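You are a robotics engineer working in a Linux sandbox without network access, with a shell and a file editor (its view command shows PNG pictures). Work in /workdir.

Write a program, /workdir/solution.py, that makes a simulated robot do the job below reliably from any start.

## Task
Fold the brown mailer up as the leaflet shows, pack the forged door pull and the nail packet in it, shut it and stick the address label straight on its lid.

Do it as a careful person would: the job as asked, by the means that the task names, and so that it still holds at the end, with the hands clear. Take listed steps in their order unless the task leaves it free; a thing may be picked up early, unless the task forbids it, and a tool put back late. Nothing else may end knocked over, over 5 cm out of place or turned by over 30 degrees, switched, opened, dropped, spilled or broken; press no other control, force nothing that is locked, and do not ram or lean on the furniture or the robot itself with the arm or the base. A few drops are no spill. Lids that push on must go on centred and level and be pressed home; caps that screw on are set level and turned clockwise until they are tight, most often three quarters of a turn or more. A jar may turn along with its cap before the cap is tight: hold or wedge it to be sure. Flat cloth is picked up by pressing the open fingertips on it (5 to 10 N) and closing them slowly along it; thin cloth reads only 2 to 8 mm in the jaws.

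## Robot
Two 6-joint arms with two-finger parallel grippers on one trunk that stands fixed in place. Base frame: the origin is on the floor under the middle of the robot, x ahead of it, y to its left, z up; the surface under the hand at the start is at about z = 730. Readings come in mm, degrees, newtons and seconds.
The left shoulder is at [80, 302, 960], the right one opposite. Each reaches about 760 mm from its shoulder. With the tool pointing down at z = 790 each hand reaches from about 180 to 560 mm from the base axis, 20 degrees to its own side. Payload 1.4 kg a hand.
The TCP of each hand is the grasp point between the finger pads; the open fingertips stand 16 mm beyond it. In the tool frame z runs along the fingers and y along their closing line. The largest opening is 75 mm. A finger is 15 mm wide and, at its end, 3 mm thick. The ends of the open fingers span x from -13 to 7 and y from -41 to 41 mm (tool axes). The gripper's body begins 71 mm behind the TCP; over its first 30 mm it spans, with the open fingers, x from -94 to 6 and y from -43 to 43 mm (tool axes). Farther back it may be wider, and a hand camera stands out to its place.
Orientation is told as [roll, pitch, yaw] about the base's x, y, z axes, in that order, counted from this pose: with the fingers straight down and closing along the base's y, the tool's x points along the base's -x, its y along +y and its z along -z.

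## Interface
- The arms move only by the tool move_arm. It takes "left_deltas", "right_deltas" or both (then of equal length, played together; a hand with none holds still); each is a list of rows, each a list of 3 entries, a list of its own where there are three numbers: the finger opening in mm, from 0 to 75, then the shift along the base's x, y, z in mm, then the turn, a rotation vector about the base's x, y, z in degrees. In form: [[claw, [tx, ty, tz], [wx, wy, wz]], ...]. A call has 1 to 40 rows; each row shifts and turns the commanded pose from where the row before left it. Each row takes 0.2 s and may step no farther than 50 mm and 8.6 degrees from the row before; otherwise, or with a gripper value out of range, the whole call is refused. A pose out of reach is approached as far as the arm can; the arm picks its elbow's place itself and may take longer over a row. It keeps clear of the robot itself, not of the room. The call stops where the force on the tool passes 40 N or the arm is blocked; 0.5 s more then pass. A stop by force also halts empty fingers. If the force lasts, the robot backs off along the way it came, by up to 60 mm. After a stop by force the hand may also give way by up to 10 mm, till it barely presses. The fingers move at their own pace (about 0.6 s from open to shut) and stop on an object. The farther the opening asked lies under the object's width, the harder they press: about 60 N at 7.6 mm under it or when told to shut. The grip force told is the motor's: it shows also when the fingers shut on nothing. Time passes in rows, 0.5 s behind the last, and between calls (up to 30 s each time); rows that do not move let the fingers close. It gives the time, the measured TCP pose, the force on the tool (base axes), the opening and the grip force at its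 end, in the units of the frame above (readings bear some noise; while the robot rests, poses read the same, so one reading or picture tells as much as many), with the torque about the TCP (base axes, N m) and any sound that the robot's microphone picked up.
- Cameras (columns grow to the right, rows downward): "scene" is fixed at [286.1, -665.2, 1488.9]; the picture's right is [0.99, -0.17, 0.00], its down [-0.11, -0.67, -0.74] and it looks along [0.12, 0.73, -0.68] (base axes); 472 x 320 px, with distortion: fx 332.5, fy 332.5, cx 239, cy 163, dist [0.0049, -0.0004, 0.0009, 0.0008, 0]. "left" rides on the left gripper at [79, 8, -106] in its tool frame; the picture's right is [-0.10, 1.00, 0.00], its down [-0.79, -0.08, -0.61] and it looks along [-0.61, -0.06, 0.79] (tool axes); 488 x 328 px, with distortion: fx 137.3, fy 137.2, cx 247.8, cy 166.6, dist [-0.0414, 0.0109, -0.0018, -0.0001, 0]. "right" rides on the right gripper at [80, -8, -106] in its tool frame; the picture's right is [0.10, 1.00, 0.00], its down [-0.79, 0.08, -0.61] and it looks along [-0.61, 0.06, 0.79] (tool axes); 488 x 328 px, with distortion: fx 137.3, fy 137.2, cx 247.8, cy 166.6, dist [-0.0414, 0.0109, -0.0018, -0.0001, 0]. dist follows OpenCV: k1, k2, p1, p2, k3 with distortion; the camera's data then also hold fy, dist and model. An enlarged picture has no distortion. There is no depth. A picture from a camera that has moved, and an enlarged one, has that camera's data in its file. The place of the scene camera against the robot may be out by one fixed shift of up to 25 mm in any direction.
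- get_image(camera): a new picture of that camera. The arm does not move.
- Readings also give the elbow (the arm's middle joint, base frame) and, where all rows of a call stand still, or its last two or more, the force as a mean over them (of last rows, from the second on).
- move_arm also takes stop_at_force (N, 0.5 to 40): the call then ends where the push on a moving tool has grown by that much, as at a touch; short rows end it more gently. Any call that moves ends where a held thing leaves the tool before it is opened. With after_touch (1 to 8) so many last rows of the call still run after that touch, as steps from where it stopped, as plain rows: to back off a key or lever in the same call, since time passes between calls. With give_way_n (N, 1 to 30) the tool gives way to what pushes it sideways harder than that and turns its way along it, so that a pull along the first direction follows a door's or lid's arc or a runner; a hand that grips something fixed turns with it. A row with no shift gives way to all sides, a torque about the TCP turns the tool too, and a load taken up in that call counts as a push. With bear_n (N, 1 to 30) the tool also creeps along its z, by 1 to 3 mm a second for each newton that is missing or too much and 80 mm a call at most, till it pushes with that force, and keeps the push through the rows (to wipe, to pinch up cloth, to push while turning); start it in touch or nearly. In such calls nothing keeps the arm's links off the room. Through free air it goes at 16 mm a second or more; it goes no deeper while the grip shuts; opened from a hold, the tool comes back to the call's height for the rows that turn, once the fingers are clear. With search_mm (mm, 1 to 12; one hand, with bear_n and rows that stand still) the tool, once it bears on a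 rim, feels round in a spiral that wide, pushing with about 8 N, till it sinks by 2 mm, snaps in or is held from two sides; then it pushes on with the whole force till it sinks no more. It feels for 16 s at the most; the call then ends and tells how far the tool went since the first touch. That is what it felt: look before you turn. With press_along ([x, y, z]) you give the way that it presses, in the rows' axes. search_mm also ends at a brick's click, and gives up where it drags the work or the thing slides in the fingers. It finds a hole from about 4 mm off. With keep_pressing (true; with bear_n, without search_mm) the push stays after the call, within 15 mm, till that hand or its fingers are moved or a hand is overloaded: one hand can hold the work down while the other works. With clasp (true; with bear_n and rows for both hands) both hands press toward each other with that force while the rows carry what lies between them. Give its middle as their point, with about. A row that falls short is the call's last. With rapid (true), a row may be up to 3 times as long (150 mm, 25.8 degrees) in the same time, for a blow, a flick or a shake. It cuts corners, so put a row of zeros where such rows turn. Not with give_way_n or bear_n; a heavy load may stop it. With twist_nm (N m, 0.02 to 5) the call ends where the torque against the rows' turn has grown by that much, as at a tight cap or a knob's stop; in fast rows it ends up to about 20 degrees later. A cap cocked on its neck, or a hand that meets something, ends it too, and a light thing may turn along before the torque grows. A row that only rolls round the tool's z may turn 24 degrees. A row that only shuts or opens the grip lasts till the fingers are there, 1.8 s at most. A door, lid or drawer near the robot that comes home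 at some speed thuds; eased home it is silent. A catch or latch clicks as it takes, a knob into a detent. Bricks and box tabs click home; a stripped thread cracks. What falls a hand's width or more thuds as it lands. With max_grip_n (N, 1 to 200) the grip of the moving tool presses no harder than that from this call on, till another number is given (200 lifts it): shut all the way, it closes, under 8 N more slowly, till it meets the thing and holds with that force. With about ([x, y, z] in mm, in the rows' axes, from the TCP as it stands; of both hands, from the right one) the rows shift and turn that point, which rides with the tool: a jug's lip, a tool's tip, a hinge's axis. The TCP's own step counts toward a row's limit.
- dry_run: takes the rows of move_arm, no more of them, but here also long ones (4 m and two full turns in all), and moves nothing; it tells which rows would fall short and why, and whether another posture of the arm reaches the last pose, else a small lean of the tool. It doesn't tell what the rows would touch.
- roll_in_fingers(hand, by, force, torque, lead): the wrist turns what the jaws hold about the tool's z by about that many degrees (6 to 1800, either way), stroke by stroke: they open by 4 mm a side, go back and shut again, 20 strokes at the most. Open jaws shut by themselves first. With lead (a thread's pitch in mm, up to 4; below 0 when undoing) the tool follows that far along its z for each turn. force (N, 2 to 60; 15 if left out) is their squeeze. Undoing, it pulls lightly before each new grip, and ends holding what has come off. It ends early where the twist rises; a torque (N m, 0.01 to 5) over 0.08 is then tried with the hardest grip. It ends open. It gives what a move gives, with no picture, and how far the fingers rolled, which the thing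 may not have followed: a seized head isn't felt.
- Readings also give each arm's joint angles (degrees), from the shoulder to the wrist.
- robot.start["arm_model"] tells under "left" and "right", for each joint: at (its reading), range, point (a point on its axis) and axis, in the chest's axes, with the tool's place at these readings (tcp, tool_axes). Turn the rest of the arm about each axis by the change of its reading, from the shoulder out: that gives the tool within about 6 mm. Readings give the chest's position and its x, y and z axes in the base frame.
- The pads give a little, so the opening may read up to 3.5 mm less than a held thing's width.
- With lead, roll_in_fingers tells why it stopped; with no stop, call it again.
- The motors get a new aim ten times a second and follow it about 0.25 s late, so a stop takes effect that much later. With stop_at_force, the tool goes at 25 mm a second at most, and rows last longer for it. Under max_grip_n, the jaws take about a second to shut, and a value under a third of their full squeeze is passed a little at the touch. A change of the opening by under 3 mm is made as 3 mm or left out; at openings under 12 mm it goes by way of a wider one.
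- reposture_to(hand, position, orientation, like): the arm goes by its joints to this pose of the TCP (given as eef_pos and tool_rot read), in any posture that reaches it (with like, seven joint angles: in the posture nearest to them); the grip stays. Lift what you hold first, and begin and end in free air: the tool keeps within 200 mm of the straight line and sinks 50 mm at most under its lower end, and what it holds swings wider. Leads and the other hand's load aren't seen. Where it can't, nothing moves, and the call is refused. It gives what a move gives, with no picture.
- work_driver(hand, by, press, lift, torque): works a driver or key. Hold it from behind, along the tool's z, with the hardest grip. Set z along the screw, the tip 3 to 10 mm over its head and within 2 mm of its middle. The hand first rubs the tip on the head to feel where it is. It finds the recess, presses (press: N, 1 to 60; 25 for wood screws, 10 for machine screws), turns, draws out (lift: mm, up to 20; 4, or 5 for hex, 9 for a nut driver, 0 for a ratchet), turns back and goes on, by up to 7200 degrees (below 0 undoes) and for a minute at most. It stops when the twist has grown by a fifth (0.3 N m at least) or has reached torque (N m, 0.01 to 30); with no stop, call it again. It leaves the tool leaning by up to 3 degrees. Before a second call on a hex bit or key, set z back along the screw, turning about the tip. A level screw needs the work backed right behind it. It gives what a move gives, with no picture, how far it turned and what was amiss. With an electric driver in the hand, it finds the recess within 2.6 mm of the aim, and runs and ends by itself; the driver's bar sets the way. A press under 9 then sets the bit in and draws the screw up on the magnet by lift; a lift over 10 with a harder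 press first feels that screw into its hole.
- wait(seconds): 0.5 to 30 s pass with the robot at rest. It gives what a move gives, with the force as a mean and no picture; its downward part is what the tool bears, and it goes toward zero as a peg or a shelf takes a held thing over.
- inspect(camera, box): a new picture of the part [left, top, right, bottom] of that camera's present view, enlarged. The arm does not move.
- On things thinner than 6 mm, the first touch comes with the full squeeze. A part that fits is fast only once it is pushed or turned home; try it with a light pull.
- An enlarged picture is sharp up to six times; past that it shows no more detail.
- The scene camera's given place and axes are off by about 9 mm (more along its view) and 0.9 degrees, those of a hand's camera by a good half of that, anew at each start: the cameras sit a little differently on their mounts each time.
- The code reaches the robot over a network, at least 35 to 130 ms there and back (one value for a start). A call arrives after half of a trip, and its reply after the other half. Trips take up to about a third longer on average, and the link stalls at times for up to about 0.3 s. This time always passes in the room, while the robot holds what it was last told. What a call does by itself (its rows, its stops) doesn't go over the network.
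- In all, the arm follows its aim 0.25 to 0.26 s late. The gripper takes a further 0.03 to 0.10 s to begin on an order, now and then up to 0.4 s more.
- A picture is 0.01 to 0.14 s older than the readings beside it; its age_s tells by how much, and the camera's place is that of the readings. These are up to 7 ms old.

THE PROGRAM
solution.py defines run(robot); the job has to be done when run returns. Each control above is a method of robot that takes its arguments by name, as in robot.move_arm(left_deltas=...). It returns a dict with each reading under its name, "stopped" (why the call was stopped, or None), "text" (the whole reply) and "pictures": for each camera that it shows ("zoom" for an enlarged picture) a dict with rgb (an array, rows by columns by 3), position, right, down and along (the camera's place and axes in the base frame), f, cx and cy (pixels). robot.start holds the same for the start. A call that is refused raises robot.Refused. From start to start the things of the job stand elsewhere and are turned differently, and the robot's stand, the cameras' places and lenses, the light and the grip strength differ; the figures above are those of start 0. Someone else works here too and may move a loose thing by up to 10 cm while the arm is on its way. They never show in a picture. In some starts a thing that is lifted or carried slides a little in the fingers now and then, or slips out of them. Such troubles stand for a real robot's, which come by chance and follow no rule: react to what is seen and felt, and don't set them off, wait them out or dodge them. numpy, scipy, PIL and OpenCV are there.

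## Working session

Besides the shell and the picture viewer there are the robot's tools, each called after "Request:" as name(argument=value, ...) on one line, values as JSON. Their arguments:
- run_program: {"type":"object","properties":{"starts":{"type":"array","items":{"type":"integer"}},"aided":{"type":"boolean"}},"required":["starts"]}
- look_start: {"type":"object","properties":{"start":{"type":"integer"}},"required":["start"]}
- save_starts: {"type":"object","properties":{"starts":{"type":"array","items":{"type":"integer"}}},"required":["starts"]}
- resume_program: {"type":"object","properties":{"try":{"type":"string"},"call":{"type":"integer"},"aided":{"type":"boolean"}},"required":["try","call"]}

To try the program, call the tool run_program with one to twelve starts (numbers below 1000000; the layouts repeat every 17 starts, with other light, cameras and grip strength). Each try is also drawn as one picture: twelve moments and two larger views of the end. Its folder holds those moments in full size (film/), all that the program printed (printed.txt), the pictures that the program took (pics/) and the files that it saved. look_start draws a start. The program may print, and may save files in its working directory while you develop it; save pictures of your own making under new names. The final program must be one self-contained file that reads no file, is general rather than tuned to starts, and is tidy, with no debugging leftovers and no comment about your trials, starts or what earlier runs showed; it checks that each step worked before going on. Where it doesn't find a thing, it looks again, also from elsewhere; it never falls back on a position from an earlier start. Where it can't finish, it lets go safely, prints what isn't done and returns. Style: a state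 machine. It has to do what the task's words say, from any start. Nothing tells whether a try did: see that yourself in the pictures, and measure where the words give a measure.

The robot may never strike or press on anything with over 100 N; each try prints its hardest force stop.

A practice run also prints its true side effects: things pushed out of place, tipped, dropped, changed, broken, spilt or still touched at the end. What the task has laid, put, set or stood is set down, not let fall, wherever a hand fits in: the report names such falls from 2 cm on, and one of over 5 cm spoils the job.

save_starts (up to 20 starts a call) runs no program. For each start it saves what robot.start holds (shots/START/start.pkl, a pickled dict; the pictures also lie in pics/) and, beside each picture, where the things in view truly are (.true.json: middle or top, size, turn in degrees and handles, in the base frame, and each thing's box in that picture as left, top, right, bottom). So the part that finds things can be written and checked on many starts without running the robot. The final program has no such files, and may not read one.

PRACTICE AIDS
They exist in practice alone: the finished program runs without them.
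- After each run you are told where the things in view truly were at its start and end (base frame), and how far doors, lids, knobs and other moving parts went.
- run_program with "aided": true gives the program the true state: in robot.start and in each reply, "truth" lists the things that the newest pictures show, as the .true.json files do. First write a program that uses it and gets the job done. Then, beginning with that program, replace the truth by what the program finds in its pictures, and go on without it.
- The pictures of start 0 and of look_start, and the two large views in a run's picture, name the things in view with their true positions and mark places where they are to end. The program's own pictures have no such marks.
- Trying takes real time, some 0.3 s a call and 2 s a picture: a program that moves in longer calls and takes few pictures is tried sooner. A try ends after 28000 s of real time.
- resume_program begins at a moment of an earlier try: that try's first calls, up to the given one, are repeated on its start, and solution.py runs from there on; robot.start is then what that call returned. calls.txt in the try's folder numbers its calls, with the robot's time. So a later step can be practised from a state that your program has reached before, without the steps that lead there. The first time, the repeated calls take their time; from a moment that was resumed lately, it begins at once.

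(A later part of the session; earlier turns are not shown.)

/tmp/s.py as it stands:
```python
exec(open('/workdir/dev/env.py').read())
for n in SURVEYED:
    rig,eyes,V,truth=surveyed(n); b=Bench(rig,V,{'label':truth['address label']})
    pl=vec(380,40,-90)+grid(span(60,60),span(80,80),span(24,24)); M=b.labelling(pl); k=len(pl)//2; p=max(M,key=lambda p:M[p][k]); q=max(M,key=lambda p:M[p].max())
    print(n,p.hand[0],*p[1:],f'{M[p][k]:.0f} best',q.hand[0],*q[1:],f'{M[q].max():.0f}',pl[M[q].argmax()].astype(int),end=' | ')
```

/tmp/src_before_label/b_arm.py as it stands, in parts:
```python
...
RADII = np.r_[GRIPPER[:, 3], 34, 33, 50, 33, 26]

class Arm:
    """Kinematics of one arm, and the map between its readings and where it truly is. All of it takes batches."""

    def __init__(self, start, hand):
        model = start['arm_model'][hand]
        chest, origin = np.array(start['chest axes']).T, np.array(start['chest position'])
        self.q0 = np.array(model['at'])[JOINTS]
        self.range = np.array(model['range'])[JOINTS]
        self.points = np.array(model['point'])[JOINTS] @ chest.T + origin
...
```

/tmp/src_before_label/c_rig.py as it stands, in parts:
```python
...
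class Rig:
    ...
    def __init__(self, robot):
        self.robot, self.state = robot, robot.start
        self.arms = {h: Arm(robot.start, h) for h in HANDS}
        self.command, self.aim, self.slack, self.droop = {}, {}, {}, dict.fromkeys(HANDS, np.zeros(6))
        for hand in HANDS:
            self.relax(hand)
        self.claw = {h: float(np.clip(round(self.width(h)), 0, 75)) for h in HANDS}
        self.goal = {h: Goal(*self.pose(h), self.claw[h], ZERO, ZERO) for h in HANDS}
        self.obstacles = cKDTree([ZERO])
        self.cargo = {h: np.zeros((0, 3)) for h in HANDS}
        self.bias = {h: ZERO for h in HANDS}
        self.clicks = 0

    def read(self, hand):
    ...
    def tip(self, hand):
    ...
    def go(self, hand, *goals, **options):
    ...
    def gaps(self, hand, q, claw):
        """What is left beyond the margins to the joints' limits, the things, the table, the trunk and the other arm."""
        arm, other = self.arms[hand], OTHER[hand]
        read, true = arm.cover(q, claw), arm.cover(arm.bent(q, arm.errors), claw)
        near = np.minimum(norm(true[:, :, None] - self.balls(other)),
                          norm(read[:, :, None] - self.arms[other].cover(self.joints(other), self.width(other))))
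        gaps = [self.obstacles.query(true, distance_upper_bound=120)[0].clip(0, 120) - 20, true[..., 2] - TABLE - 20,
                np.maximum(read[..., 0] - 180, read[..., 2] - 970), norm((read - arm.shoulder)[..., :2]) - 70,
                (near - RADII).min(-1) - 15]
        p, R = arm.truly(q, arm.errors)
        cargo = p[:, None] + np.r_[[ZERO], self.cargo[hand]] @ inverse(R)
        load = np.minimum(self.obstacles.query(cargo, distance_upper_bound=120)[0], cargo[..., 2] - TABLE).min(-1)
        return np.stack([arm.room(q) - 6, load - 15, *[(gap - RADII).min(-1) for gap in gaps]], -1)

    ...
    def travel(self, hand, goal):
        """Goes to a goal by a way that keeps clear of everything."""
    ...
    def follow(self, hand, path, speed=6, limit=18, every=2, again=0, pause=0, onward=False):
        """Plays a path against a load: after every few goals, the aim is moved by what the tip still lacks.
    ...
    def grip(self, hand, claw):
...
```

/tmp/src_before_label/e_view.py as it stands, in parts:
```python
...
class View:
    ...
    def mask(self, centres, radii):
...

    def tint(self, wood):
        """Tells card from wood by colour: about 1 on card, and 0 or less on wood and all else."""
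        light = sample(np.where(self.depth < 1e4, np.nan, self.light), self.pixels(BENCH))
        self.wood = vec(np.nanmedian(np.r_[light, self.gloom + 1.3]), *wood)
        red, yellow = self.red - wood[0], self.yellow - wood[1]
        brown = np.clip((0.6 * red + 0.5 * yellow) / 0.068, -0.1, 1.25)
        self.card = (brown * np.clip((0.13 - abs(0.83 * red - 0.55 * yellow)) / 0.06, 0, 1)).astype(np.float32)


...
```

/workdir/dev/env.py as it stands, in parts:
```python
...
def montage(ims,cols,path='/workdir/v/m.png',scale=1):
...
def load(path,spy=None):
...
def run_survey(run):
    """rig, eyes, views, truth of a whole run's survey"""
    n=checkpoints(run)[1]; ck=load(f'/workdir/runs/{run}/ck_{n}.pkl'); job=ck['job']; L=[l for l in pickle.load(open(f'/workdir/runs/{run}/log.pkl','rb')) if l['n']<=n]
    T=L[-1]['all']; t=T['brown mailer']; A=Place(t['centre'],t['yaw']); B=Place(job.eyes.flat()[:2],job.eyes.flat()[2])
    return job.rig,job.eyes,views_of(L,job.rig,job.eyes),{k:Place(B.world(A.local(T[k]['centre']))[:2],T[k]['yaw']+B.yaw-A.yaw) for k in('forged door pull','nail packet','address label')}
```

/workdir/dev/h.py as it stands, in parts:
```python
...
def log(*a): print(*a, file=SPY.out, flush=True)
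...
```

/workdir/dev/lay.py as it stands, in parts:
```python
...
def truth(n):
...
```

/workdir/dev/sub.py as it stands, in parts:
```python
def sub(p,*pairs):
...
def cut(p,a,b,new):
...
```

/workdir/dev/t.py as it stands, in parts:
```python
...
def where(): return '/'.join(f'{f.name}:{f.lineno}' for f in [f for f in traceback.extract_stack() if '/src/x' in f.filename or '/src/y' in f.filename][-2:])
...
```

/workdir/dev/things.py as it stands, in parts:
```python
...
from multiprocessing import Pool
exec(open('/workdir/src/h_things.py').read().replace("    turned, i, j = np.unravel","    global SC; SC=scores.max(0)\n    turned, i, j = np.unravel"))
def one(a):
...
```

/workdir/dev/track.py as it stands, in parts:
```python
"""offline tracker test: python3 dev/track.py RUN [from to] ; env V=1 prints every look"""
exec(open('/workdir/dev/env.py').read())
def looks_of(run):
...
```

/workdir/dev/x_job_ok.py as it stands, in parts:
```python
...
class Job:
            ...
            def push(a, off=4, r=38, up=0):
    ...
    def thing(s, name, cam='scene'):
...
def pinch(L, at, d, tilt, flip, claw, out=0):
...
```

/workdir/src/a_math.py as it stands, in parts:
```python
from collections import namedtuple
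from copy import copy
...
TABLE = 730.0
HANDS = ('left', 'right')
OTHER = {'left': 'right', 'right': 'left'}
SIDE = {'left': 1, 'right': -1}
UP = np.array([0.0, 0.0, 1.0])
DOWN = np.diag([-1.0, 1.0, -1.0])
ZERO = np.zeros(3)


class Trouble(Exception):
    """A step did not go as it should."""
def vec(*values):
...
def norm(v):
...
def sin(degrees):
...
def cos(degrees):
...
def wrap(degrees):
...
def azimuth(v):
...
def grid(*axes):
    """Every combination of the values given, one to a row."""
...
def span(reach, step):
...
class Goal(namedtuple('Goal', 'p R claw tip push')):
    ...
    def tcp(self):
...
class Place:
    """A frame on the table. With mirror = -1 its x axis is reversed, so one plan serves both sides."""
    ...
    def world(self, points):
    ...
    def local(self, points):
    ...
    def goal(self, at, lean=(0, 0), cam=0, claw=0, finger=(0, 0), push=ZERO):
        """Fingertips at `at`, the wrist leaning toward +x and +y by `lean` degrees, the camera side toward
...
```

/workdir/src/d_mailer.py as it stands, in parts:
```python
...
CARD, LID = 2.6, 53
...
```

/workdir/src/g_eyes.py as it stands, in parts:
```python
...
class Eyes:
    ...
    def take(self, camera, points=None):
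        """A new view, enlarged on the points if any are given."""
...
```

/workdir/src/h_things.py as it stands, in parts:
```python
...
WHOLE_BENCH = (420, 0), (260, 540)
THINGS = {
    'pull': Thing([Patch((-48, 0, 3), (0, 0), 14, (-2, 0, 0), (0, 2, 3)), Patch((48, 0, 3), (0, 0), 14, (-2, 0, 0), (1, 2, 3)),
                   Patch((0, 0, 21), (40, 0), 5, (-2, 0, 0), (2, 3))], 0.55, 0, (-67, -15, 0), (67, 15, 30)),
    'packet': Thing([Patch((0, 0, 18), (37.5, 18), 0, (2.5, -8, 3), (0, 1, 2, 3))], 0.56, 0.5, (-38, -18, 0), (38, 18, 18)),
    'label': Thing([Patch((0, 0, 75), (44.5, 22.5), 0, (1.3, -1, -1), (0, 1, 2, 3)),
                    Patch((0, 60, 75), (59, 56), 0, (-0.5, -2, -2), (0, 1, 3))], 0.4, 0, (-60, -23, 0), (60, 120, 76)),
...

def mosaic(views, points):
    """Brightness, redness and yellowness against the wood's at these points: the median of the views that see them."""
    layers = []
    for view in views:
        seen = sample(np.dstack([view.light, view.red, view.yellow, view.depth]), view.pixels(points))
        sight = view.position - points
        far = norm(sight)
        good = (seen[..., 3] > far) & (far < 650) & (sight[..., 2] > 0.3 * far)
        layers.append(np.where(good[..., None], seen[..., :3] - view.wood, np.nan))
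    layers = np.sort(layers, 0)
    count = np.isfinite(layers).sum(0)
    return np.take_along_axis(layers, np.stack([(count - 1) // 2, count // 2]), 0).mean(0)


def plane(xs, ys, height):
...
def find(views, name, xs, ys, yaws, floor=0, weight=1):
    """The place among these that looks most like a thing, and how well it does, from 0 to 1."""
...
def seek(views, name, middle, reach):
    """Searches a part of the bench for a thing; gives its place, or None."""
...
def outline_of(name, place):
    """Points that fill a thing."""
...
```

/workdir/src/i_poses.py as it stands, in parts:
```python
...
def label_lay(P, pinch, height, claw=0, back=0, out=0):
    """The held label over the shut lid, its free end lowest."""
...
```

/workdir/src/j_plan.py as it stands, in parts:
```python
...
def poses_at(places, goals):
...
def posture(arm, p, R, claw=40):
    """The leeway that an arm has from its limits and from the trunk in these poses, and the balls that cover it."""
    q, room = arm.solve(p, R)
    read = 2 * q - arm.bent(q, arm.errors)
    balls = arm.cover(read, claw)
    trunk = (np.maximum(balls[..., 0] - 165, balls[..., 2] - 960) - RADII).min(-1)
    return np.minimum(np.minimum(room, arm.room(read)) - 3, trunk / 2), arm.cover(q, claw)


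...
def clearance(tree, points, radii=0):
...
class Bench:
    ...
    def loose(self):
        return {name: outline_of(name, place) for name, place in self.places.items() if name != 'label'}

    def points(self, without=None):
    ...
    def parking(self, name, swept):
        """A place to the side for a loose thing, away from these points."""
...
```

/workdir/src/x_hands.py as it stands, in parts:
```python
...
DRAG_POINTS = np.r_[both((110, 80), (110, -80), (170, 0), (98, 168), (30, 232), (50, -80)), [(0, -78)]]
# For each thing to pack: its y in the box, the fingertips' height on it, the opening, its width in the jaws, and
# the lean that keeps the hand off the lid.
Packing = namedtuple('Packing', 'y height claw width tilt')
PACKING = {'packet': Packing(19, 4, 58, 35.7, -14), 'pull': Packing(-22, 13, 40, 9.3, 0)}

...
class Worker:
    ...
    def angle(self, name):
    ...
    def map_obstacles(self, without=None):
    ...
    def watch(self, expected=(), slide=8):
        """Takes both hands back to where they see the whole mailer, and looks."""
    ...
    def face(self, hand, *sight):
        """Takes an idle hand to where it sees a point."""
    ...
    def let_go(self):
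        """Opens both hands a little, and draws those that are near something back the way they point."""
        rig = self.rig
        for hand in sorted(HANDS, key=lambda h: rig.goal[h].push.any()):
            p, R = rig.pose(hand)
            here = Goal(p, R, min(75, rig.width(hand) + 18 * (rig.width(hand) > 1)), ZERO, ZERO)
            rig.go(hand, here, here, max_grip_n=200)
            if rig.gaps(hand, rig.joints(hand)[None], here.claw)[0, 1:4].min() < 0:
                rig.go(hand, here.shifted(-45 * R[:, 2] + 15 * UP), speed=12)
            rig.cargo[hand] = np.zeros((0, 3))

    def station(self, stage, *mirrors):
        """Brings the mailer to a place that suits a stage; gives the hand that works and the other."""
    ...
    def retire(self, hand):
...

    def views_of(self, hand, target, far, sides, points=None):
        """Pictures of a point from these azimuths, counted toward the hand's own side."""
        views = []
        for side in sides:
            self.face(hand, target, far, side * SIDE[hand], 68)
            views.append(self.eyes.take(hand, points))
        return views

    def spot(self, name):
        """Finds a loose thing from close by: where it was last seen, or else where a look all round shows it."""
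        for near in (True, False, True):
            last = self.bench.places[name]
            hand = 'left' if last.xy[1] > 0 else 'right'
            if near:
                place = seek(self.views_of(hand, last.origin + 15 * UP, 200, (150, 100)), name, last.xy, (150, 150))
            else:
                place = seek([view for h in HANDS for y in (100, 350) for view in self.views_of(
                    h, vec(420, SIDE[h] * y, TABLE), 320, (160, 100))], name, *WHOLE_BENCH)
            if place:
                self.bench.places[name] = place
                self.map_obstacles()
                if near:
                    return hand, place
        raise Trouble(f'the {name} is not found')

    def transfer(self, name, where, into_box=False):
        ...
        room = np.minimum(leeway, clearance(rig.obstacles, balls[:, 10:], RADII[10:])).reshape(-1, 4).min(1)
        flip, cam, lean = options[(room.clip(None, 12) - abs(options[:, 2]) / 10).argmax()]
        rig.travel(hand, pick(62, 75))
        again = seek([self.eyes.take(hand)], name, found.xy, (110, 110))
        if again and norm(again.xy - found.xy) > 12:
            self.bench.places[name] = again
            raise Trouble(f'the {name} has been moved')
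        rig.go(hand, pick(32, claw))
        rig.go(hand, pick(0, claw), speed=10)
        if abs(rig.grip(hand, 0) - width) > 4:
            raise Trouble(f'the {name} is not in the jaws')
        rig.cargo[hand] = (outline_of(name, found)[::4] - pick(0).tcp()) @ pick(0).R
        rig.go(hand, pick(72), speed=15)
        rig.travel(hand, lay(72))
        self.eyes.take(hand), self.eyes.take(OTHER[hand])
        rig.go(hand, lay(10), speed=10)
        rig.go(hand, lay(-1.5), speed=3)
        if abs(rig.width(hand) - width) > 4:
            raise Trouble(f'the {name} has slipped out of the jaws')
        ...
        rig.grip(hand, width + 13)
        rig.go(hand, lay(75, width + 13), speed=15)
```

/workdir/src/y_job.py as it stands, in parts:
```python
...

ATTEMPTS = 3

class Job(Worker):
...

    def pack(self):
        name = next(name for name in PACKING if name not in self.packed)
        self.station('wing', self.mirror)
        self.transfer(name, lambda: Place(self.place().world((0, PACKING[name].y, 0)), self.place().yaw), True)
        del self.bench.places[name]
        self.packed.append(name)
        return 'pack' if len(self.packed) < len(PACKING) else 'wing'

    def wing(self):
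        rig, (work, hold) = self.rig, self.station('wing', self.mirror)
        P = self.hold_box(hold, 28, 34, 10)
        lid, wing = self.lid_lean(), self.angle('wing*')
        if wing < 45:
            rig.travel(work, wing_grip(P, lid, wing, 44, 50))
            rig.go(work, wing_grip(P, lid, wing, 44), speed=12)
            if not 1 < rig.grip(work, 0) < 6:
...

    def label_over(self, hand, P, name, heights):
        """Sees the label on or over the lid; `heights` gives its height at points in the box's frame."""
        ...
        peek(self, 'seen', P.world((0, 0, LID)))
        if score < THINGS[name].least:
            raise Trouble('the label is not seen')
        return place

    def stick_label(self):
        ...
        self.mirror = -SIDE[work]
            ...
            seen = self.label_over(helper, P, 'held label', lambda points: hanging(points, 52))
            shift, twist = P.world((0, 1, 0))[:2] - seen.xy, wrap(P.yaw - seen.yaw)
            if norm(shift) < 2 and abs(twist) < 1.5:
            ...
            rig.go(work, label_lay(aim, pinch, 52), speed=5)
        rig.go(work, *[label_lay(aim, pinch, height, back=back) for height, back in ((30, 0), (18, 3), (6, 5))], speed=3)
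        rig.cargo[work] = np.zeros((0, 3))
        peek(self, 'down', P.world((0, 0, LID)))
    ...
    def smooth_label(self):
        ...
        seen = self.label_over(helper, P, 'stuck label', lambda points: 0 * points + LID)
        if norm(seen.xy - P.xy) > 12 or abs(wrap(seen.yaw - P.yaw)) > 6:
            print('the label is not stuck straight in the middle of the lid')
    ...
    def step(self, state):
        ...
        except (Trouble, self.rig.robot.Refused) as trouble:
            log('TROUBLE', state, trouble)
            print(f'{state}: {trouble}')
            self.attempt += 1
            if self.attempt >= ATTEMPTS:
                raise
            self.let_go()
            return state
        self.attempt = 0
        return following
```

```bash
cd /workdir && grep -v "move_arm\|wait" runs/079_start0/trace.txt | sed 's/\[[0-9.]*, [-0-9.]*, [0-9.]*\] [-0-9.]* box//' | tr -s ' ' | tr '\n' ';'; python3 - <<'E'
exec(open('/workdir/dev/env.py').read())
L=pickle.load(open('runs/079_start0/log.pkl','rb')); ims=[]
for l in L[5:]:
    im=l['pic']['rgb'].copy(); cv2.putText(im,str(l['n']),(3,24),0,.8,(255,255,0),2); ims.append(im)
montage(ims,6,scale=.45)
E
```

```text
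== take_label @707 cpu 3;pinch Pinch(hand='left', turn=65, slope=12) [7.7];label [ 379. -303.] -125.5;#718 in [345. -0. 75.] -36 tilt 0 [75. 76.];#720 grip [346. -0. 79.] -35 tilt 4 [75. 83.];#723 off [338. -0. 135.] -37 tilt 19 [120. 150.];== stick_label @723 cpu 8;seen held label [-2. 4. 0.] 1.0 0.76;#728 seen [ 0. 0. 87.] -1 tilt 33 [ 63. 111.];seen held label [-1. 2. 0.] -1.0 0.77;#731 seen [-1. -2. 87.] -2 tilt 33 [ 63. 112.];#733 down [-0. -1. 59.] 0 tilt 3 [52. 67.];#742 out [-1. -2. 52.] 1 tilt 1 [51. 53.];== smooth_label @742 cpu 12;seen stuck label [1. 1. 0.] -1.0 0.84;#757 seen [-1. -2. 52.] 1 tilt 3 [51. 53.];== done @757 cpu 15;
```

View /workdir/v/m.png

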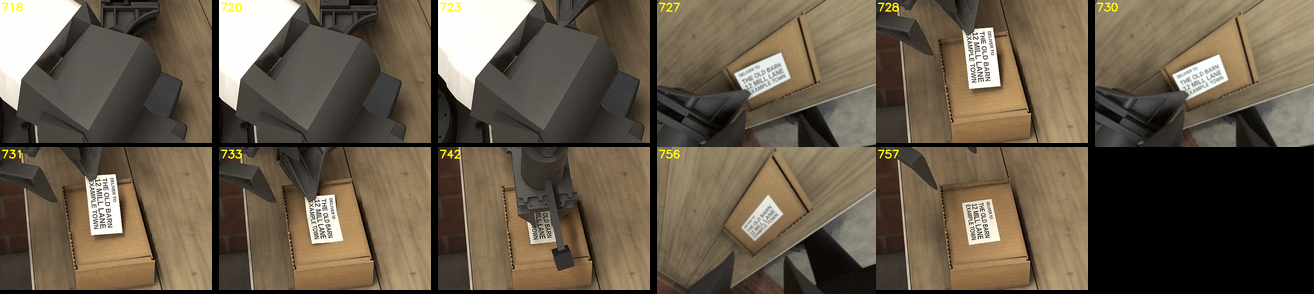

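```bash
cd /workdir && python3 - <<'E'
exec(open('/workdir/dev/sub.py').read())
sub('j_plan.py',"trunk = (np.maximum(balls[..., 0] - 165, balls[..., 2] - 960) - RADII).min(-1)","trunk = (off_trunk(balls) - RADII).min(-1)")
sub('c_rig.py',"np.maximum(read[..., 0] - 180, read[..., 2] - 970), norm","off_trunk(read) - 12, norm")
sub('b_arm.py',"class Arm:",'''def off_trunk(points):
    """About how far points lie outside the room that the robot keeps free round its trunk."""
    return np.max([points[..., 0] - 165, abs(points[..., 1]) - 400, points[..., 2] - 960], 0)


class Arm:''')
cut('x_hands.py',"    def spot(self, name):","@@END@@" if False else "        rig.go(hand, lay(75, width + 13), speed=15)\n",'''    def in_box(self, place):
        return self.angle('outer*') > 45 and (abs(self.place().local(place.origin)[:2]) < (85, 54)).all()

    def spot(self, name):
        """Finds a loose thing from close by: where it was last seen, or else where a look all round shows it."""
        for near in (True, False, True):
            last = self.bench.places[name]
            hand = 'left' if last.xy[1] > -20 else 'right'
            if not near:
                views = [view for h in HANDS for y in (100, 350)
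                         for view in self.views_of(h, vec(440, SIDE[h] * y, TABLE), 320, (160, 100))]
            elif self.in_box(last):
                P, front = self.place(), SIDE[hand] * (self.place().yaw - 90)
                views = self.views_of(hand, P.origin, 240, (front - 30, front + 30), P.world(grid((-99, 99), (-70, 70), [0])), 80)
            else:
                views = self.views_of(hand, last.origin + 15 * UP, 200, (150, 100))
            place = seek(views, name, *((last.xy, (150, 150)) if near else WHOLE_BENCH))
            if place:
                self.bench.places[name] = place
                self.map_obstacles()
                if near:
                    return hand, place
        raise Trouble(f'the {name} is not found')

    def grasp(self, hand, name, start, target):
        """The best way to take a thing at one place and set it down at another, as a function for the goals at
        each; or None. Only outside the box may the hand tilt across the thing."""
        packing, boxed = PACKING[name], (self.in_box(start), self.in_box(target))

        def ends(flip, cam, lean, tilt):
            def at(place, tilt, height):
                height += packing.width / 2 * sin(abs(tilt))
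                return lambda z, claw=0: place.goal((0, 0, height + z), (lean, tilt), cam, claw)

            side = -1 if flip else 1
            return (at(Place(start.xy, start.yaw + flip), tilt + packing.dodge * boxed[0] * side * facing, packing.height + CARD * boxed[0]),
                    at(target, tilt * packing.round + packing.dodge * boxed[1], packing.height + CARD * boxed[1]))

        facing = np.sign(cos(start.yaw - self.place().yaw))
        options = grid((0, 180), (0, 180), span(40, 10), [0] if any(boxed) else span(36 if packing.round else 12, 12))
        goals = [end(z) for option in options for end in ends(*option) for z in (0, 72)]
        leeway, balls = posture(self.rig.arms[hand], *poses_at(ZERO[None], goals), packing.width + 22)
        room = np.minimum(leeway, clearance(self.rig.obstacles, balls[..., 10:, :], RADII[10:]) + 2).reshape(-1, 4).min(1)
        best = (room.clip(None, 12) - abs(options[:, 2:]).sum(1) / 10).argmax()
        log('grasp', options[best], room[best])
        return ends(*options[best]) if room[best] > 0 else None

    def transfer(self, name, where):
        """Picks a loose thing up and sets it down at the place that `where` gives. If no grip serves both places,
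        it is only brought nearer."""
        rig, width = self.rig, PACKING[name].width
        hand, found = self.spot(name)
        self.retire(OTHER[hand])
        self.map_obstacles(without=name)
        target = where()
        ends = self.grasp(hand, name, found, target)
        if not ends:
            target = self.bench.parking(name, self.tracker.points())
            ends = self.grasp(hand, name, found, target)
        if not ends:
            raise Trouble(f'the {name} is out of reach')
        pick, lay = ends
        claw = width + (20 if self.in_box(found) else PACKING[name].spare)
        rig.travel(hand, pick(72, 75))
        again = seek([self.eyes.take(hand)], name, found.xy, (110, 110))
        if again and norm(again.xy - found.xy) > 12 and not self.in_box(found):
            self.bench.places[name] = again
            raise Trouble(f'the {name} has been moved')
        rig.go(hand, pick(58, claw), pick(32, claw), speed=15)
        rig.follow(hand, [pick(16, claw), pick(0, claw)], speed=10, every=1, limit=6)
        if abs(rig.grip(hand, 0) - width) > 4:
            raise Trouble(f'the {name} is not in the jaws')
        rig.cargo[hand] = (outline_of(name, found)[::4] - pick(0).tcp()) @ pick(0).R
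        try:
            rig.go(hand, pick(72), speed=15)
            rig.travel(hand, lay(72))
            rig.follow(hand, [lay(60), lay(10)], speed=10, every=1, limit=6)
            self.set_down(hand, name, lay)
        except Trouble:
            self.bench.places[name] = Place(rig.tip(hand), found.yaw)
            if abs(rig.width(hand) - width) < 4:
                rig.go(hand, rig.goal[hand]._replace(p=rig.tip(hand) * [1, 1, 0] + pick(72).p * UP), speed=12)
                rig.travel(hand, pick(72))
                rig.go(hand, pick(10), speed=10)
                self.set_down(hand, name, pick)
            raise

    def set_down(self, hand, name, goal):
        rig, width = self.rig, PACKING[name].width
        rig.go(hand, goal(-1.5), speed=3)
        if abs(rig.width(hand) - width) > 4:
            raise Trouble(f'the {name} has slipped out of the jaws')
        rig.cargo[hand] = np.zeros((0, 3))
        self.bench.places[name] = Place(goal(0).p, azimuth(np.cross(goal(0).R[:, 1], UP)))
        rig.grip(hand, width + 13)
''')
sub('x_hands.py',"        rig.go(hand, lay(75, width + 13), speed=15)\n","        rig.go(hand, goal(75, width + 13), speed=15)\n") if 'lay(75, width + 13)' in open('src/x_hands.py').read() else None
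sub('x_hands.py',"""# For each thing to pack: its y in the box, the fingertips' height on it, the opening, its width in the jaws, and
# the lean that keeps the hand off the lid.
Packing = namedtuple('Packing', 'y height claw width tilt')
PACKING = {'packet': Packing(19, 4, 58, 35.7, -14), 'pull': Packing(-22, 13, 40, 9.3, 0)}""",
"""# For each thing to pack: its y in the box and how far off it may lie along x and y, the fingertips' height on it,
# its width in the jaws and how much wider they open, whether it is round there, and the tilt that keeps the hand
# off the lid.
Packing = namedtuple('Packing', 'y slack height width spare round dodge')
PACKING = {'packet': Packing(19, (30, 8), 4, 35.7, 24, False, -14), 'pull': Packing(-22, (6, 9), 6, 9.3, 44, True, 0)}""",
"def views_of(self, hand, target, far, sides, points=None):","def views_of(self, hand, target, far, sides, points=None, high=68):","side * SIDE[hand], 68)","side * SIDE[hand], high)")
cut('y_job.py',"    def pack(self):","    def wing(self):",'''    def pack(self):
        name = next(name for name in PACKING if name not in self.packed)
        self.station('wing', self.mirror)
        for _ in range(4):
            slot = Place(self.place().world((0, PACKING[name].y, 0)), self.place().yaw)
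            self.transfer(name, lambda: slot)
            place = self.spot(name)[1]
            log('packed', name, slot.local(place.origin), wrap(2 * (place.yaw - slot.yaw)) / 2, Place(SPY.truth['brown mailer']['centre'], SPY.truth['brown mailer']['yaw']).local(SPY.truth[{'pull': 'forged door pull', 'packet': 'nail packet'}[name]]['centre']))
            if (abs(slot.local(place.origin)[:2]) < PACKING[name].slack).all() and abs(sin(place.yaw - slot.yaw)) < 0.15:
                del self.bench.places[name]
                self.packed.append(name)
                return 'pack' if len(self.packed) < len(PACKING) else 'wing'
        raise Trouble(f'the {name} does not get to its place in the box')

''')
sub('j_plan.py',"return {name: outline_of(name, place) for name, place in self.places.items() if name != 'label'}","return {name: outline_of(name, place) for name, place in self.places.items() if name != 'label'}")
E
tail -12 src/x_hands.py; python3 /tmp/s.py | tr '|' '\n' | grep "^ *\(3\|12\|1\) "
```

```text
                self.set_down(hand, name, pick)
            raise

    def set_down(self, hand, name, goal):
        rig, width = self.rig, PACKING[name].width
        rig.go(hand, goal(-1.5), speed=3)
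        if abs(rig.width(hand) - width) > 4:
            raise Trouble(f'the {name} has slipped out of the jaws')
        rig.cargo[hand] = np.zeros((0, 3))
        self.bench.places[name] = Place(goal(0).p, azimuth(np.cross(goal(0).R[:, 1], UP)))
        rig.grip(hand, width + 13)
        rig.go(hand, goal(75, width + 13), speed=15)
 1 l 85 12 7 best l 85 12 7 [ 320  -40 -114] 
 3 r 55 37 -9 best r 25 22 4 [440 120 -66] 
 12 r 65 37 3 best r 45 22 6 [380 -40 -66] 
```

```bash
cd /workdir && python3 - <<'E'
exec(open('/workdir/dev/sub.py').read())
sub('x_hands.py',"        rig.follow(hand, [pick(16, claw), pick(0, claw)], speed=10, every=1, limit=6)\n","        rig.go(hand, pick(0, claw), speed=10)\n",
"rig.follow(hand, [lay(60), lay(10)], speed=10, every=1, limit=6)","rig.go(hand, lay(10), speed=10)",
"""        room = np.minimum(leeway, clearance(self.rig.obstacles, balls[..., 10:, :], RADII[10:]) + 2).reshape(-1, 4).min(1)
""","""        body, radii = balls[..., 10:, :], RADII[10:]
        room = np.min([leeway, clearance(self.rig.obstacles, body, radii) + 2, (body[..., 2] - radii).min(-1) - TABLE - 30],
                      0).reshape(-1, 4).min(1)
""",
"""                self.set_down(hand, name, pick)
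            raise""","""                self.set_down(hand, name, pick)
            rig.cargo[hand] = NOTHING
            raise""",
"""        for hand in sorted(HANDS, key=lambda h: rig.goal[h].push.any()):
""","""        for hand in sorted([h for h in HANDS if not len(rig.cargo[h])], key=lambda h: rig.goal[h].push.any()):
""","""speed=12)
            rig.cargo[hand] = np.zeros((0, 3))
""","speed=12)\n","Opens both hands a little","Opens the hands that carry nothing a little","rig.cargo[hand] = np.zeros((0, 3))","rig.cargo[hand] = NOTHING")
sub('a_math.py',"ZERO = np.zeros(3)\n","ZERO = np.zeros(3)\nNOTHING = np.zeros((0, 3))\n","from collections import namedtuple","from collections import Counter, namedtuple")
sub('c_rig.py',"{h: np.zeros((0, 3)) for h in HANDS}","dict.fromkeys(HANDS, NOTHING)")
sub('y_job.py',"rig.cargo[work] = np.zeros((0, 3))","rig.cargo[work] = NOTHING","ATTEMPTS = 3","ATTEMPTS = 5",
"""        self.station('wing', self.mirror)
        for _ in range(4):""","""        if self.attempt:
            self.watch()
        else:
            self.station('wing', self.mirror)
        for _ in range(4):""",
"""        if score < THINGS[name].least:
            raise Trouble('the label is not seen')
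        return place
""","""        return place if score > THINGS[name].least else None
""",
"""            shift, twist = P.world((0, 1""","""            if not seen:
                break
            shift, twist = P.world((0, 1""",
"""        rig.go(work, *[label_lay(aim, pinch, height, back=back)""","""        if not seen and self.label_on_feeder():
            rig.cargo[work] = NOTHING
            raise Trouble('the label has stayed on its feeder', 'take_label')
        rig.go(work, *[label_lay(aim, pinch, height, back=back)""",
"""        if norm(seen.xy - P.xy) > 12""","""        if not seen or norm(seen.xy - P.xy) > 12""",
"""    def label_over(""",'''    def label_on_feeder(self):
        last, hand = self.bench.places['label'], OTHER[self.pinch.hand]
        views = self.views_of(hand, last.origin + 75 * UP, 260, (150,))
        xs, ys = (at + span(70, 1) for at in last.xy)
        return find(views, 'stuck label', xs, ys, last.yaw + span(20, 2), 75)[1] > THINGS['stuck label'].least

    def label_over(''',
"""            log('TROUBLE', state, trouble)
            print(f'{state}: {trouble}')
""","""            log('TROUBLE', state, trouble)
            print(f'{state}: {trouble.args[0]}')
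""","""            self.let_go()
            return state
""","""            self.let_go()
            return trouble.args[1] if isinstance(trouble, Trouble) and trouble.args[1:] else state
""")
E
STOP=wing TRUTH=1 ./b 077_start5 499
```

```text
(no output)
```

Request:
resume_program(try="077_start5", call=499, aided=true)

```text
start 5: the program ran to its end; ended at 1213 s after 206 calls; force stops 1, the hardest at 47 N; side effects: none; picture: runs/080_start5/film.png
truly, at the start (base frame, mm): brown mailer middle [426.0, 94.0, 731.0], turned -66.0 degrees; forged door pull middle [587.0, 400.0, 744.0], turned -101.0 degrees; brown mailer inside top [430.0, 96.0, 733.0], turned -66.0 degrees; nail packet middle [478.0, 374.0, 739.0], turned 28.0 degrees; address label middle [506.0, -196.0, 805.0], turned -92.0 degrees; brown mailer front wall middle [354.0, 63.0, 731.0], turned to 0.0 degrees (shut 90.0, open 0.0); brown mailer right front ear middle [398.0, -36.0, 731.0], turned to -0.0 degrees (shut 90.0, open 0.0); brown mailer left front ear middle [311.0, 163.0, 731.0], turned to -0.0 degrees (shut 90.0, open 0.0); brown mailer right outer wall middle [472.0, -10.0, 731.0], turned to -0.0 degrees (shut 90.0, open 0.0); brown mailer right wall top middle [483.0, -37.0, 731.0], turned to 0.0 degrees (shut 90.0, open 0.0); brown mailer right inner wall middle [495.0, -63.0, 731.0], turned to 0.0 degrees (shut 90.0, open 0.0); brown mailer left outer wall middle [381.0, 199.0, 731.0], turned to -0.0 degrees (shut 90.0, open 0.0); brown mailer left wall top middle [369.0, 225.0, 731.0], turned to 0.0 degrees (shut 90.0, open 0.0); brown mailer back wall middle [499.0, 126.0, 731.0], turned to -0.0 degrees (shut 90.0, open 0.0); brown mailer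 right back ear middle [541.0, 26.0, 731.0], turned to 0.0 degrees (shut 90.0, open 0.0); brown mailer left inner wall middle [358.0, 251.0, 731.0], turned to 0.0 degrees (shut 90.0, open 0.0)
truly, at the end (base frame, mm): brown mailer middle [378.0, 50.0, 732.0], turned -100.0 degrees; forged door pull middle [356.0, 67.0, 747.0], turned -100.0 degrees; brown mailer inside top [382.0, 49.0, 733.0], turned -100.0 degrees; nail packet middle [403.0, 88.0, 742.0], turned -101.0 degrees; address label middle [506.0, -196.0, 805.0], turned -92.0 degrees; brown mailer right wall top middle [363.0, -34.0, 783.0], turned to 89.6 degrees (shut 90.0, open 0.0); brown mailer right front ear middle [333.0, -29.0, 756.0], turned to 89.5 degrees (shut 90.0, open 0.0); brown mailer front wall middle [324.0, 59.0, 757.0], turned to 90.1 degrees (shut 90.0, open 0.0); brown mailer right inner wall middle [363.0, -30.0, 758.0], turned to 89.6 degrees (shut 90.0, open 0.0); brown mailer right outer wall middle [362.0, -37.0, 757.0], turned to 89.4 degrees (shut 90.0, open 0.0); brown mailer right lid wing middle [417.0, -54.0, 836.0], turned to 0.9 degrees (shut 90.0, open 0.0); brown mailer lid middle [434.0, 40.0, 835.0], turned to -2.3 degrees (shut 90.0, open 0.0); brown mailer tuck flap middle [434.0, 40.0, 909.0], turned to 7.6 degrees (shut 90.0, open 0.0); brown mailer back wall middle [431.0, 40.0, 757.0], turned to 89.6 degrees (shut 90.0, open 0.0); brown mailer left wall top middle [393.0, 134.0, 782.0], turned to 95.1 degrees (shut 90.0, open 0.0); brown mailer left front ear middle [362.0, 139.0, 756.0], turned to 89.5 degrees (shut 90.0, open 0.0)
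truly, parts that move: brown mailer front wall turns from 90 (shut) to 0 (open) degrees: 0 at the start, -0.1 to 159 on the way, 90.1 at the end; brown mailer right front ear turns from 90 (shut) to 0 (open) degrees: -0 at the start, -72.7 to 148.7 on the way, 89.5 at the end; brown mailer left front ear turns from 90 (shut) to 0 (open) degrees: -0 at the start, -72.7 to 149.3 on the way, 89.5 at the end; brown mailer right outer wall turns from 90 (shut) to 0 (open) degrees: -0 at the start, -0 to 90.5 on the way, 89.4 at the end; brown mailer right wall top turns from 90 (shut) to 0 (open) degrees: 0 at the start, 0 to 99.5 on the way, 89.6 at the end; brown mailer right inner wall turns from 90 (shut) to 0 (open) degrees: 0 at the start, 0 to 106.3 on the way, 89.6 at the end; brown mailer left outer wall turns from 90 (shut) to 0 (open) degrees: -0 at the start, -0.1 to 90.5 on the way, 89.5 at the end; brown mailer left wall top turns from 90 (shut) to 0 (open) degrees: 0 at the start, 0 to 99 on the way, 95.1 at the end
pack: stopped in row 6 (left hand): the held thing left the tool; the commanded pose is now the measured one
pack: stopped in row 4 (left hand): the force on the tool passed its limit at 47 N (the readings are from after the stop); the commanded pose is now the measured one
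pack: the pull is not found
pack: the pull is not found
pack: the pull is not found
TROUBLE #705 pack: the pull is not found [('step', 695), ('pack', 518), ('transfer', 246), ('spot', 215)]
pack @705 cpu 48 wall 338
```

```bash
cd /workdir && grep "^packed\|^grasp\|TROUBLE\|==\|stopped" runs/080_start5/trace.txt | cut -c1-130 | head -14;  python3 - <<'E'
exec(open('/workdir/dev/env.py').read())
L=pickle.load(open('runs/080_start5/log.pkl','rb')); ims=[]; last=None
for l in L:
    t=l['all']['forged door pull']; s=(t['centre'],t['yaw'],t['tilt'])
    if s!=last: print(l['n'],s); last=s
print([(l['n'],l['cam'][0]) for l in L if l['n']<615])
E
```

```text
== pack @502 cpu 1
grasp [  0. 180.   0.   0.] 8.699531514575668
packed packet [-2. -0.  0.] -2.0591691952461133 [-4. 17. 12.]
== pack @539 cpu 12
grasp [180. 180.  10.   0.] 11.300910794863778
555 985s move_arm pack:518/transfer:269 lF[ 2  1 -1] g0.0 rF[0 0 0] g75.0  stopped in row 6 (left hand): the held thing left the t
TROUBLE pack stopped in row 6 (left hand): the held thing left the tool; the commanded pose is now the measured one
== pack @557 cpu 18
grasp [180. 180.  20.   0.] 0.5903882103261822
packed pull [-79.8 -27.6   0. ] 0.4408308047538867 [ -4.6 -25.1  17. ]
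grasp [180. 180.  10.   0.] 18.83501903295928
611 1084s move_arm pack:518/transfer:264 lF[ 0 -4 15] g29.3 rF[0 1 0] g75.0  stopped in row 4 (left hand): the force on the tool p
TROUBLE pack stopped in row 4 (left hand): the force on the tool passed its limit at 47 N (the readings are from after the stop); 
== pack @614 cpu 34
500 ([587.0, 400.0, 744.0], -101.0, 0)
560 ([574.0, 402.0, 744.0], -112.0, 0)
580 ([359.0, 41.0, 747.0], -91.0, 0)
617 ([356.0, 67.0, 747.0], -100.0, 0)
[(500, 'l'), (501, 'r'), (502, 's'), (503, 'l'), (504, 'r'), (505, 's'), (517, 'l'), (518, 'r'), (519, 's'), (521, 'l'), (523, 'l'), (526, 'l'), (537, 'l'), (539, 'l'), (542, 'l'), (543, 'r'), (544, 's'), (546, 'l'), (548, 'l'), (551, 'l'), (560, 'l'), (561, 'r'), (562, 's'), (564, 'l'), (566, 'l'), (569, 'l'), (580, 'l'), (582, 'l'), (584, 'l'), (586, 'l'), (588, 'l'), (590, 'l'), (592, 'l'), (594, 'l'), (596, 'r'), (598, 'r'), (600, 'r'), (602, 'r'), (604, 'l'), (606, 'l'), (609, 'l')]
```

```bash
cd /workdir && ./pv 080_start5 4 0.6 537 539 580 582
```

```text
(no output)
```

View /workdir/v/m.png

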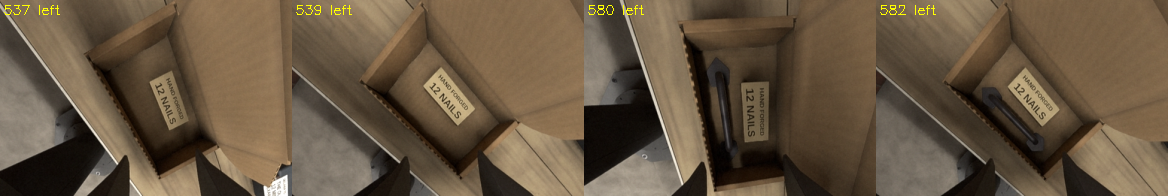

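```bash
cd /workdir && python3 - <<'E'
exec(open('/workdir/dev/sub.py').read())
sub('e_view.py',"    def tint(self, wood):",'''    def hide(self, points):
        """Marks also what lies behind these points as hidden."""
        depth = self.depth
        self.mask(points, 6)
        self.depth = np.minimum(depth, self.depth)

    def tint(self, wood):''')
sub('h_things.py',"""

def mosaic(""","""THINGS['boxed packet'] = THINGS['packet']
THINGS['boxed pull'] = THINGS['pull']._replace(patches=[patch._replace(mix=(0, -2, -2)) for patch in THINGS['pull'].patches])


def mosaic(""")
cut('x_hands.py',"    def views_of(","    def grasp(",'''    def views_of(self, hand, target, far, sides, points=None, high=68):
        """Pictures of a point from these azimuths, counted toward the hand's own side, with the mailer masked."""
        views = []
        for side in sides:
            self.face(hand, target, far, side * SIDE[hand], high)
            views.append(self.glance(hand, points))
        return views

    def glance(self, hand, points=None):
        view, mailer = self.eyes.take(hand, points), self.tracker.points()
        view.hide(np.r_[[ZERO], mailer[mailer[:, 2] > TABLE + 8]])
        return view

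    def in_box(self, place):
        return self.angle('outer*') > 45 and (abs(self.place().local(place.origin)[:2]) < (85, 54)).all()

    def seek_in_box(self, hand, name):
        P = self.place()
        front, floor = SIDE[hand] * (P.yaw - 90), P.world(grid((-95, 95), (-65, 65), [0]))
        views = self.views_of(hand, P.origin, 240, (front - 30, front + 30), floor, 80)
        xs, ys = (at + span(105, 1.5) for at in P.xy)
        inside = (abs(P.local(plane(xs, ys, 0))[..., :2]) < (62, 42)).all(-1)
        place, score = find(views, 'boxed ' + name, xs, ys, np.arange(0, 180, 2.5), CARD, inside)
        log('boxed', name, P.local(place.origin), wrap(2 * (place.yaw - P.yaw)) / 2, round(score, 2), Place(SPY.truth['brown mailer']['centre'], SPY.truth['brown mailer']['yaw']).local(SPY.truth[{'pull': 'forged door pull', 'packet': 'nail packet'}[name]]['centre']))
        return place if score > THINGS[name].least else None

    def spot(self, name):
        """Finds a loose thing from close by: where it was last seen, in the box, or where a look all round shows it."""
        for where in ('near', 'box', 'all round', 'near'):
            last, place = self.bench.places[name], None
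            hand = 'left' if last.xy[1] > -20 else 'right'
            if where == 'all round':
                place = seek([view for h in HANDS for y in (100, 350) for view in self.views_of(
                    h, vec(440, SIDE[h] * y, TABLE), 320, (160, 100))], name, *WHOLE_BENCH)
            elif self.in_box(last) or where == 'box' and self.angle('outer*') > 45:
                place = self.seek_in_box(hand, name)
            elif where == 'near':
                place = seek(self.views_of(hand, last.origin + 15 * UP, 200, (150, 100)), name, last.xy, (150, 150))
            if place:
                self.bench.places[name] = place
                self.map_obstacles()
                if where != 'all round':
                    return hand, place
        raise Trouble(f'the {name} is not found')

''')
sub('x_hands.py',"seek([self.eyes.take(hand)], name","seek([self.glance(hand)], name","""        it is only brought nearer.\"\"\"""","""        it is only brought nearer. Gives the hand that did it.\"\"\"""","""            rig.cargo[hand] = NOTHING
            raise
""","""            rig.cargo[hand] = NOTHING
            raise
        return hand
""")
cut('y_job.py',"            self.transfer(name, lambda: slot)","            if (abs(slot","""            hand = self.transfer(name, lambda: slot)
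            place = self.bench.places[name]
            place = self.in_box(place) and self.seek_in_box(hand, name) or place
""")
E
cat > /tmp/s.py <<'E'
exec(open('/workdir/dev/env.py').read())
run='080_start5'; job=load(f'/workdir/runs/{run}/ck_557.pkl')['job']; L={l['n']:l for l in pickle.load(open(f'runs/{run}/log.pkl','rb'))}; P=job.place(); m=job.tracker.points()
for ns in ((537,539),(580,582)):
    V=views_of([L[n] for n in ns],job.rig,job.eyes); [v.hide(m[m[:,2]>TABLE+8]) for v in V]
    xs, ys = (at + span(105, 1.5) for at in P.xy); inside = (abs(P.local(plane(xs, ys, 0))[..., :2]) < (62, 42)).all(-1)
    for name in ('packet','pull'):
        t=time.time(); place,score=find(V,'boxed '+name,xs,ys,np.arange(0,180,2.5),CARD,inside); print(ns,name,P.local(place.origin),round(wrap(2*(place.yaw-P.yaw))/2),round(score,2),round(time.time()-t,1))
V=views_of([L[n] for n in range(588,603,2)],job.rig,job.eyes); [v.hide(m[m[:,2]>TABLE+8]) for v in V]; print(seek(V,'pull',*WHOLE_BENCH),seek(V,'packet',*WHOLE_BENCH))
E
python3 /tmp/s.py
```

```text
(537, 539) packet [ 1.6 18.   0. ] -2 0.95 1.4
(537, 539) pull [  2.8 -30.    0. ] 0 0.3 3.2
(580, 582) packet [ 0.1 18.   0. ] -2 0.98 1.3
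(580, 582) pull [  1.3 -25.5   0. ] 0 0.66 3.1
None <__main__.Place object at 0x7fa5c9ac05f0>
```

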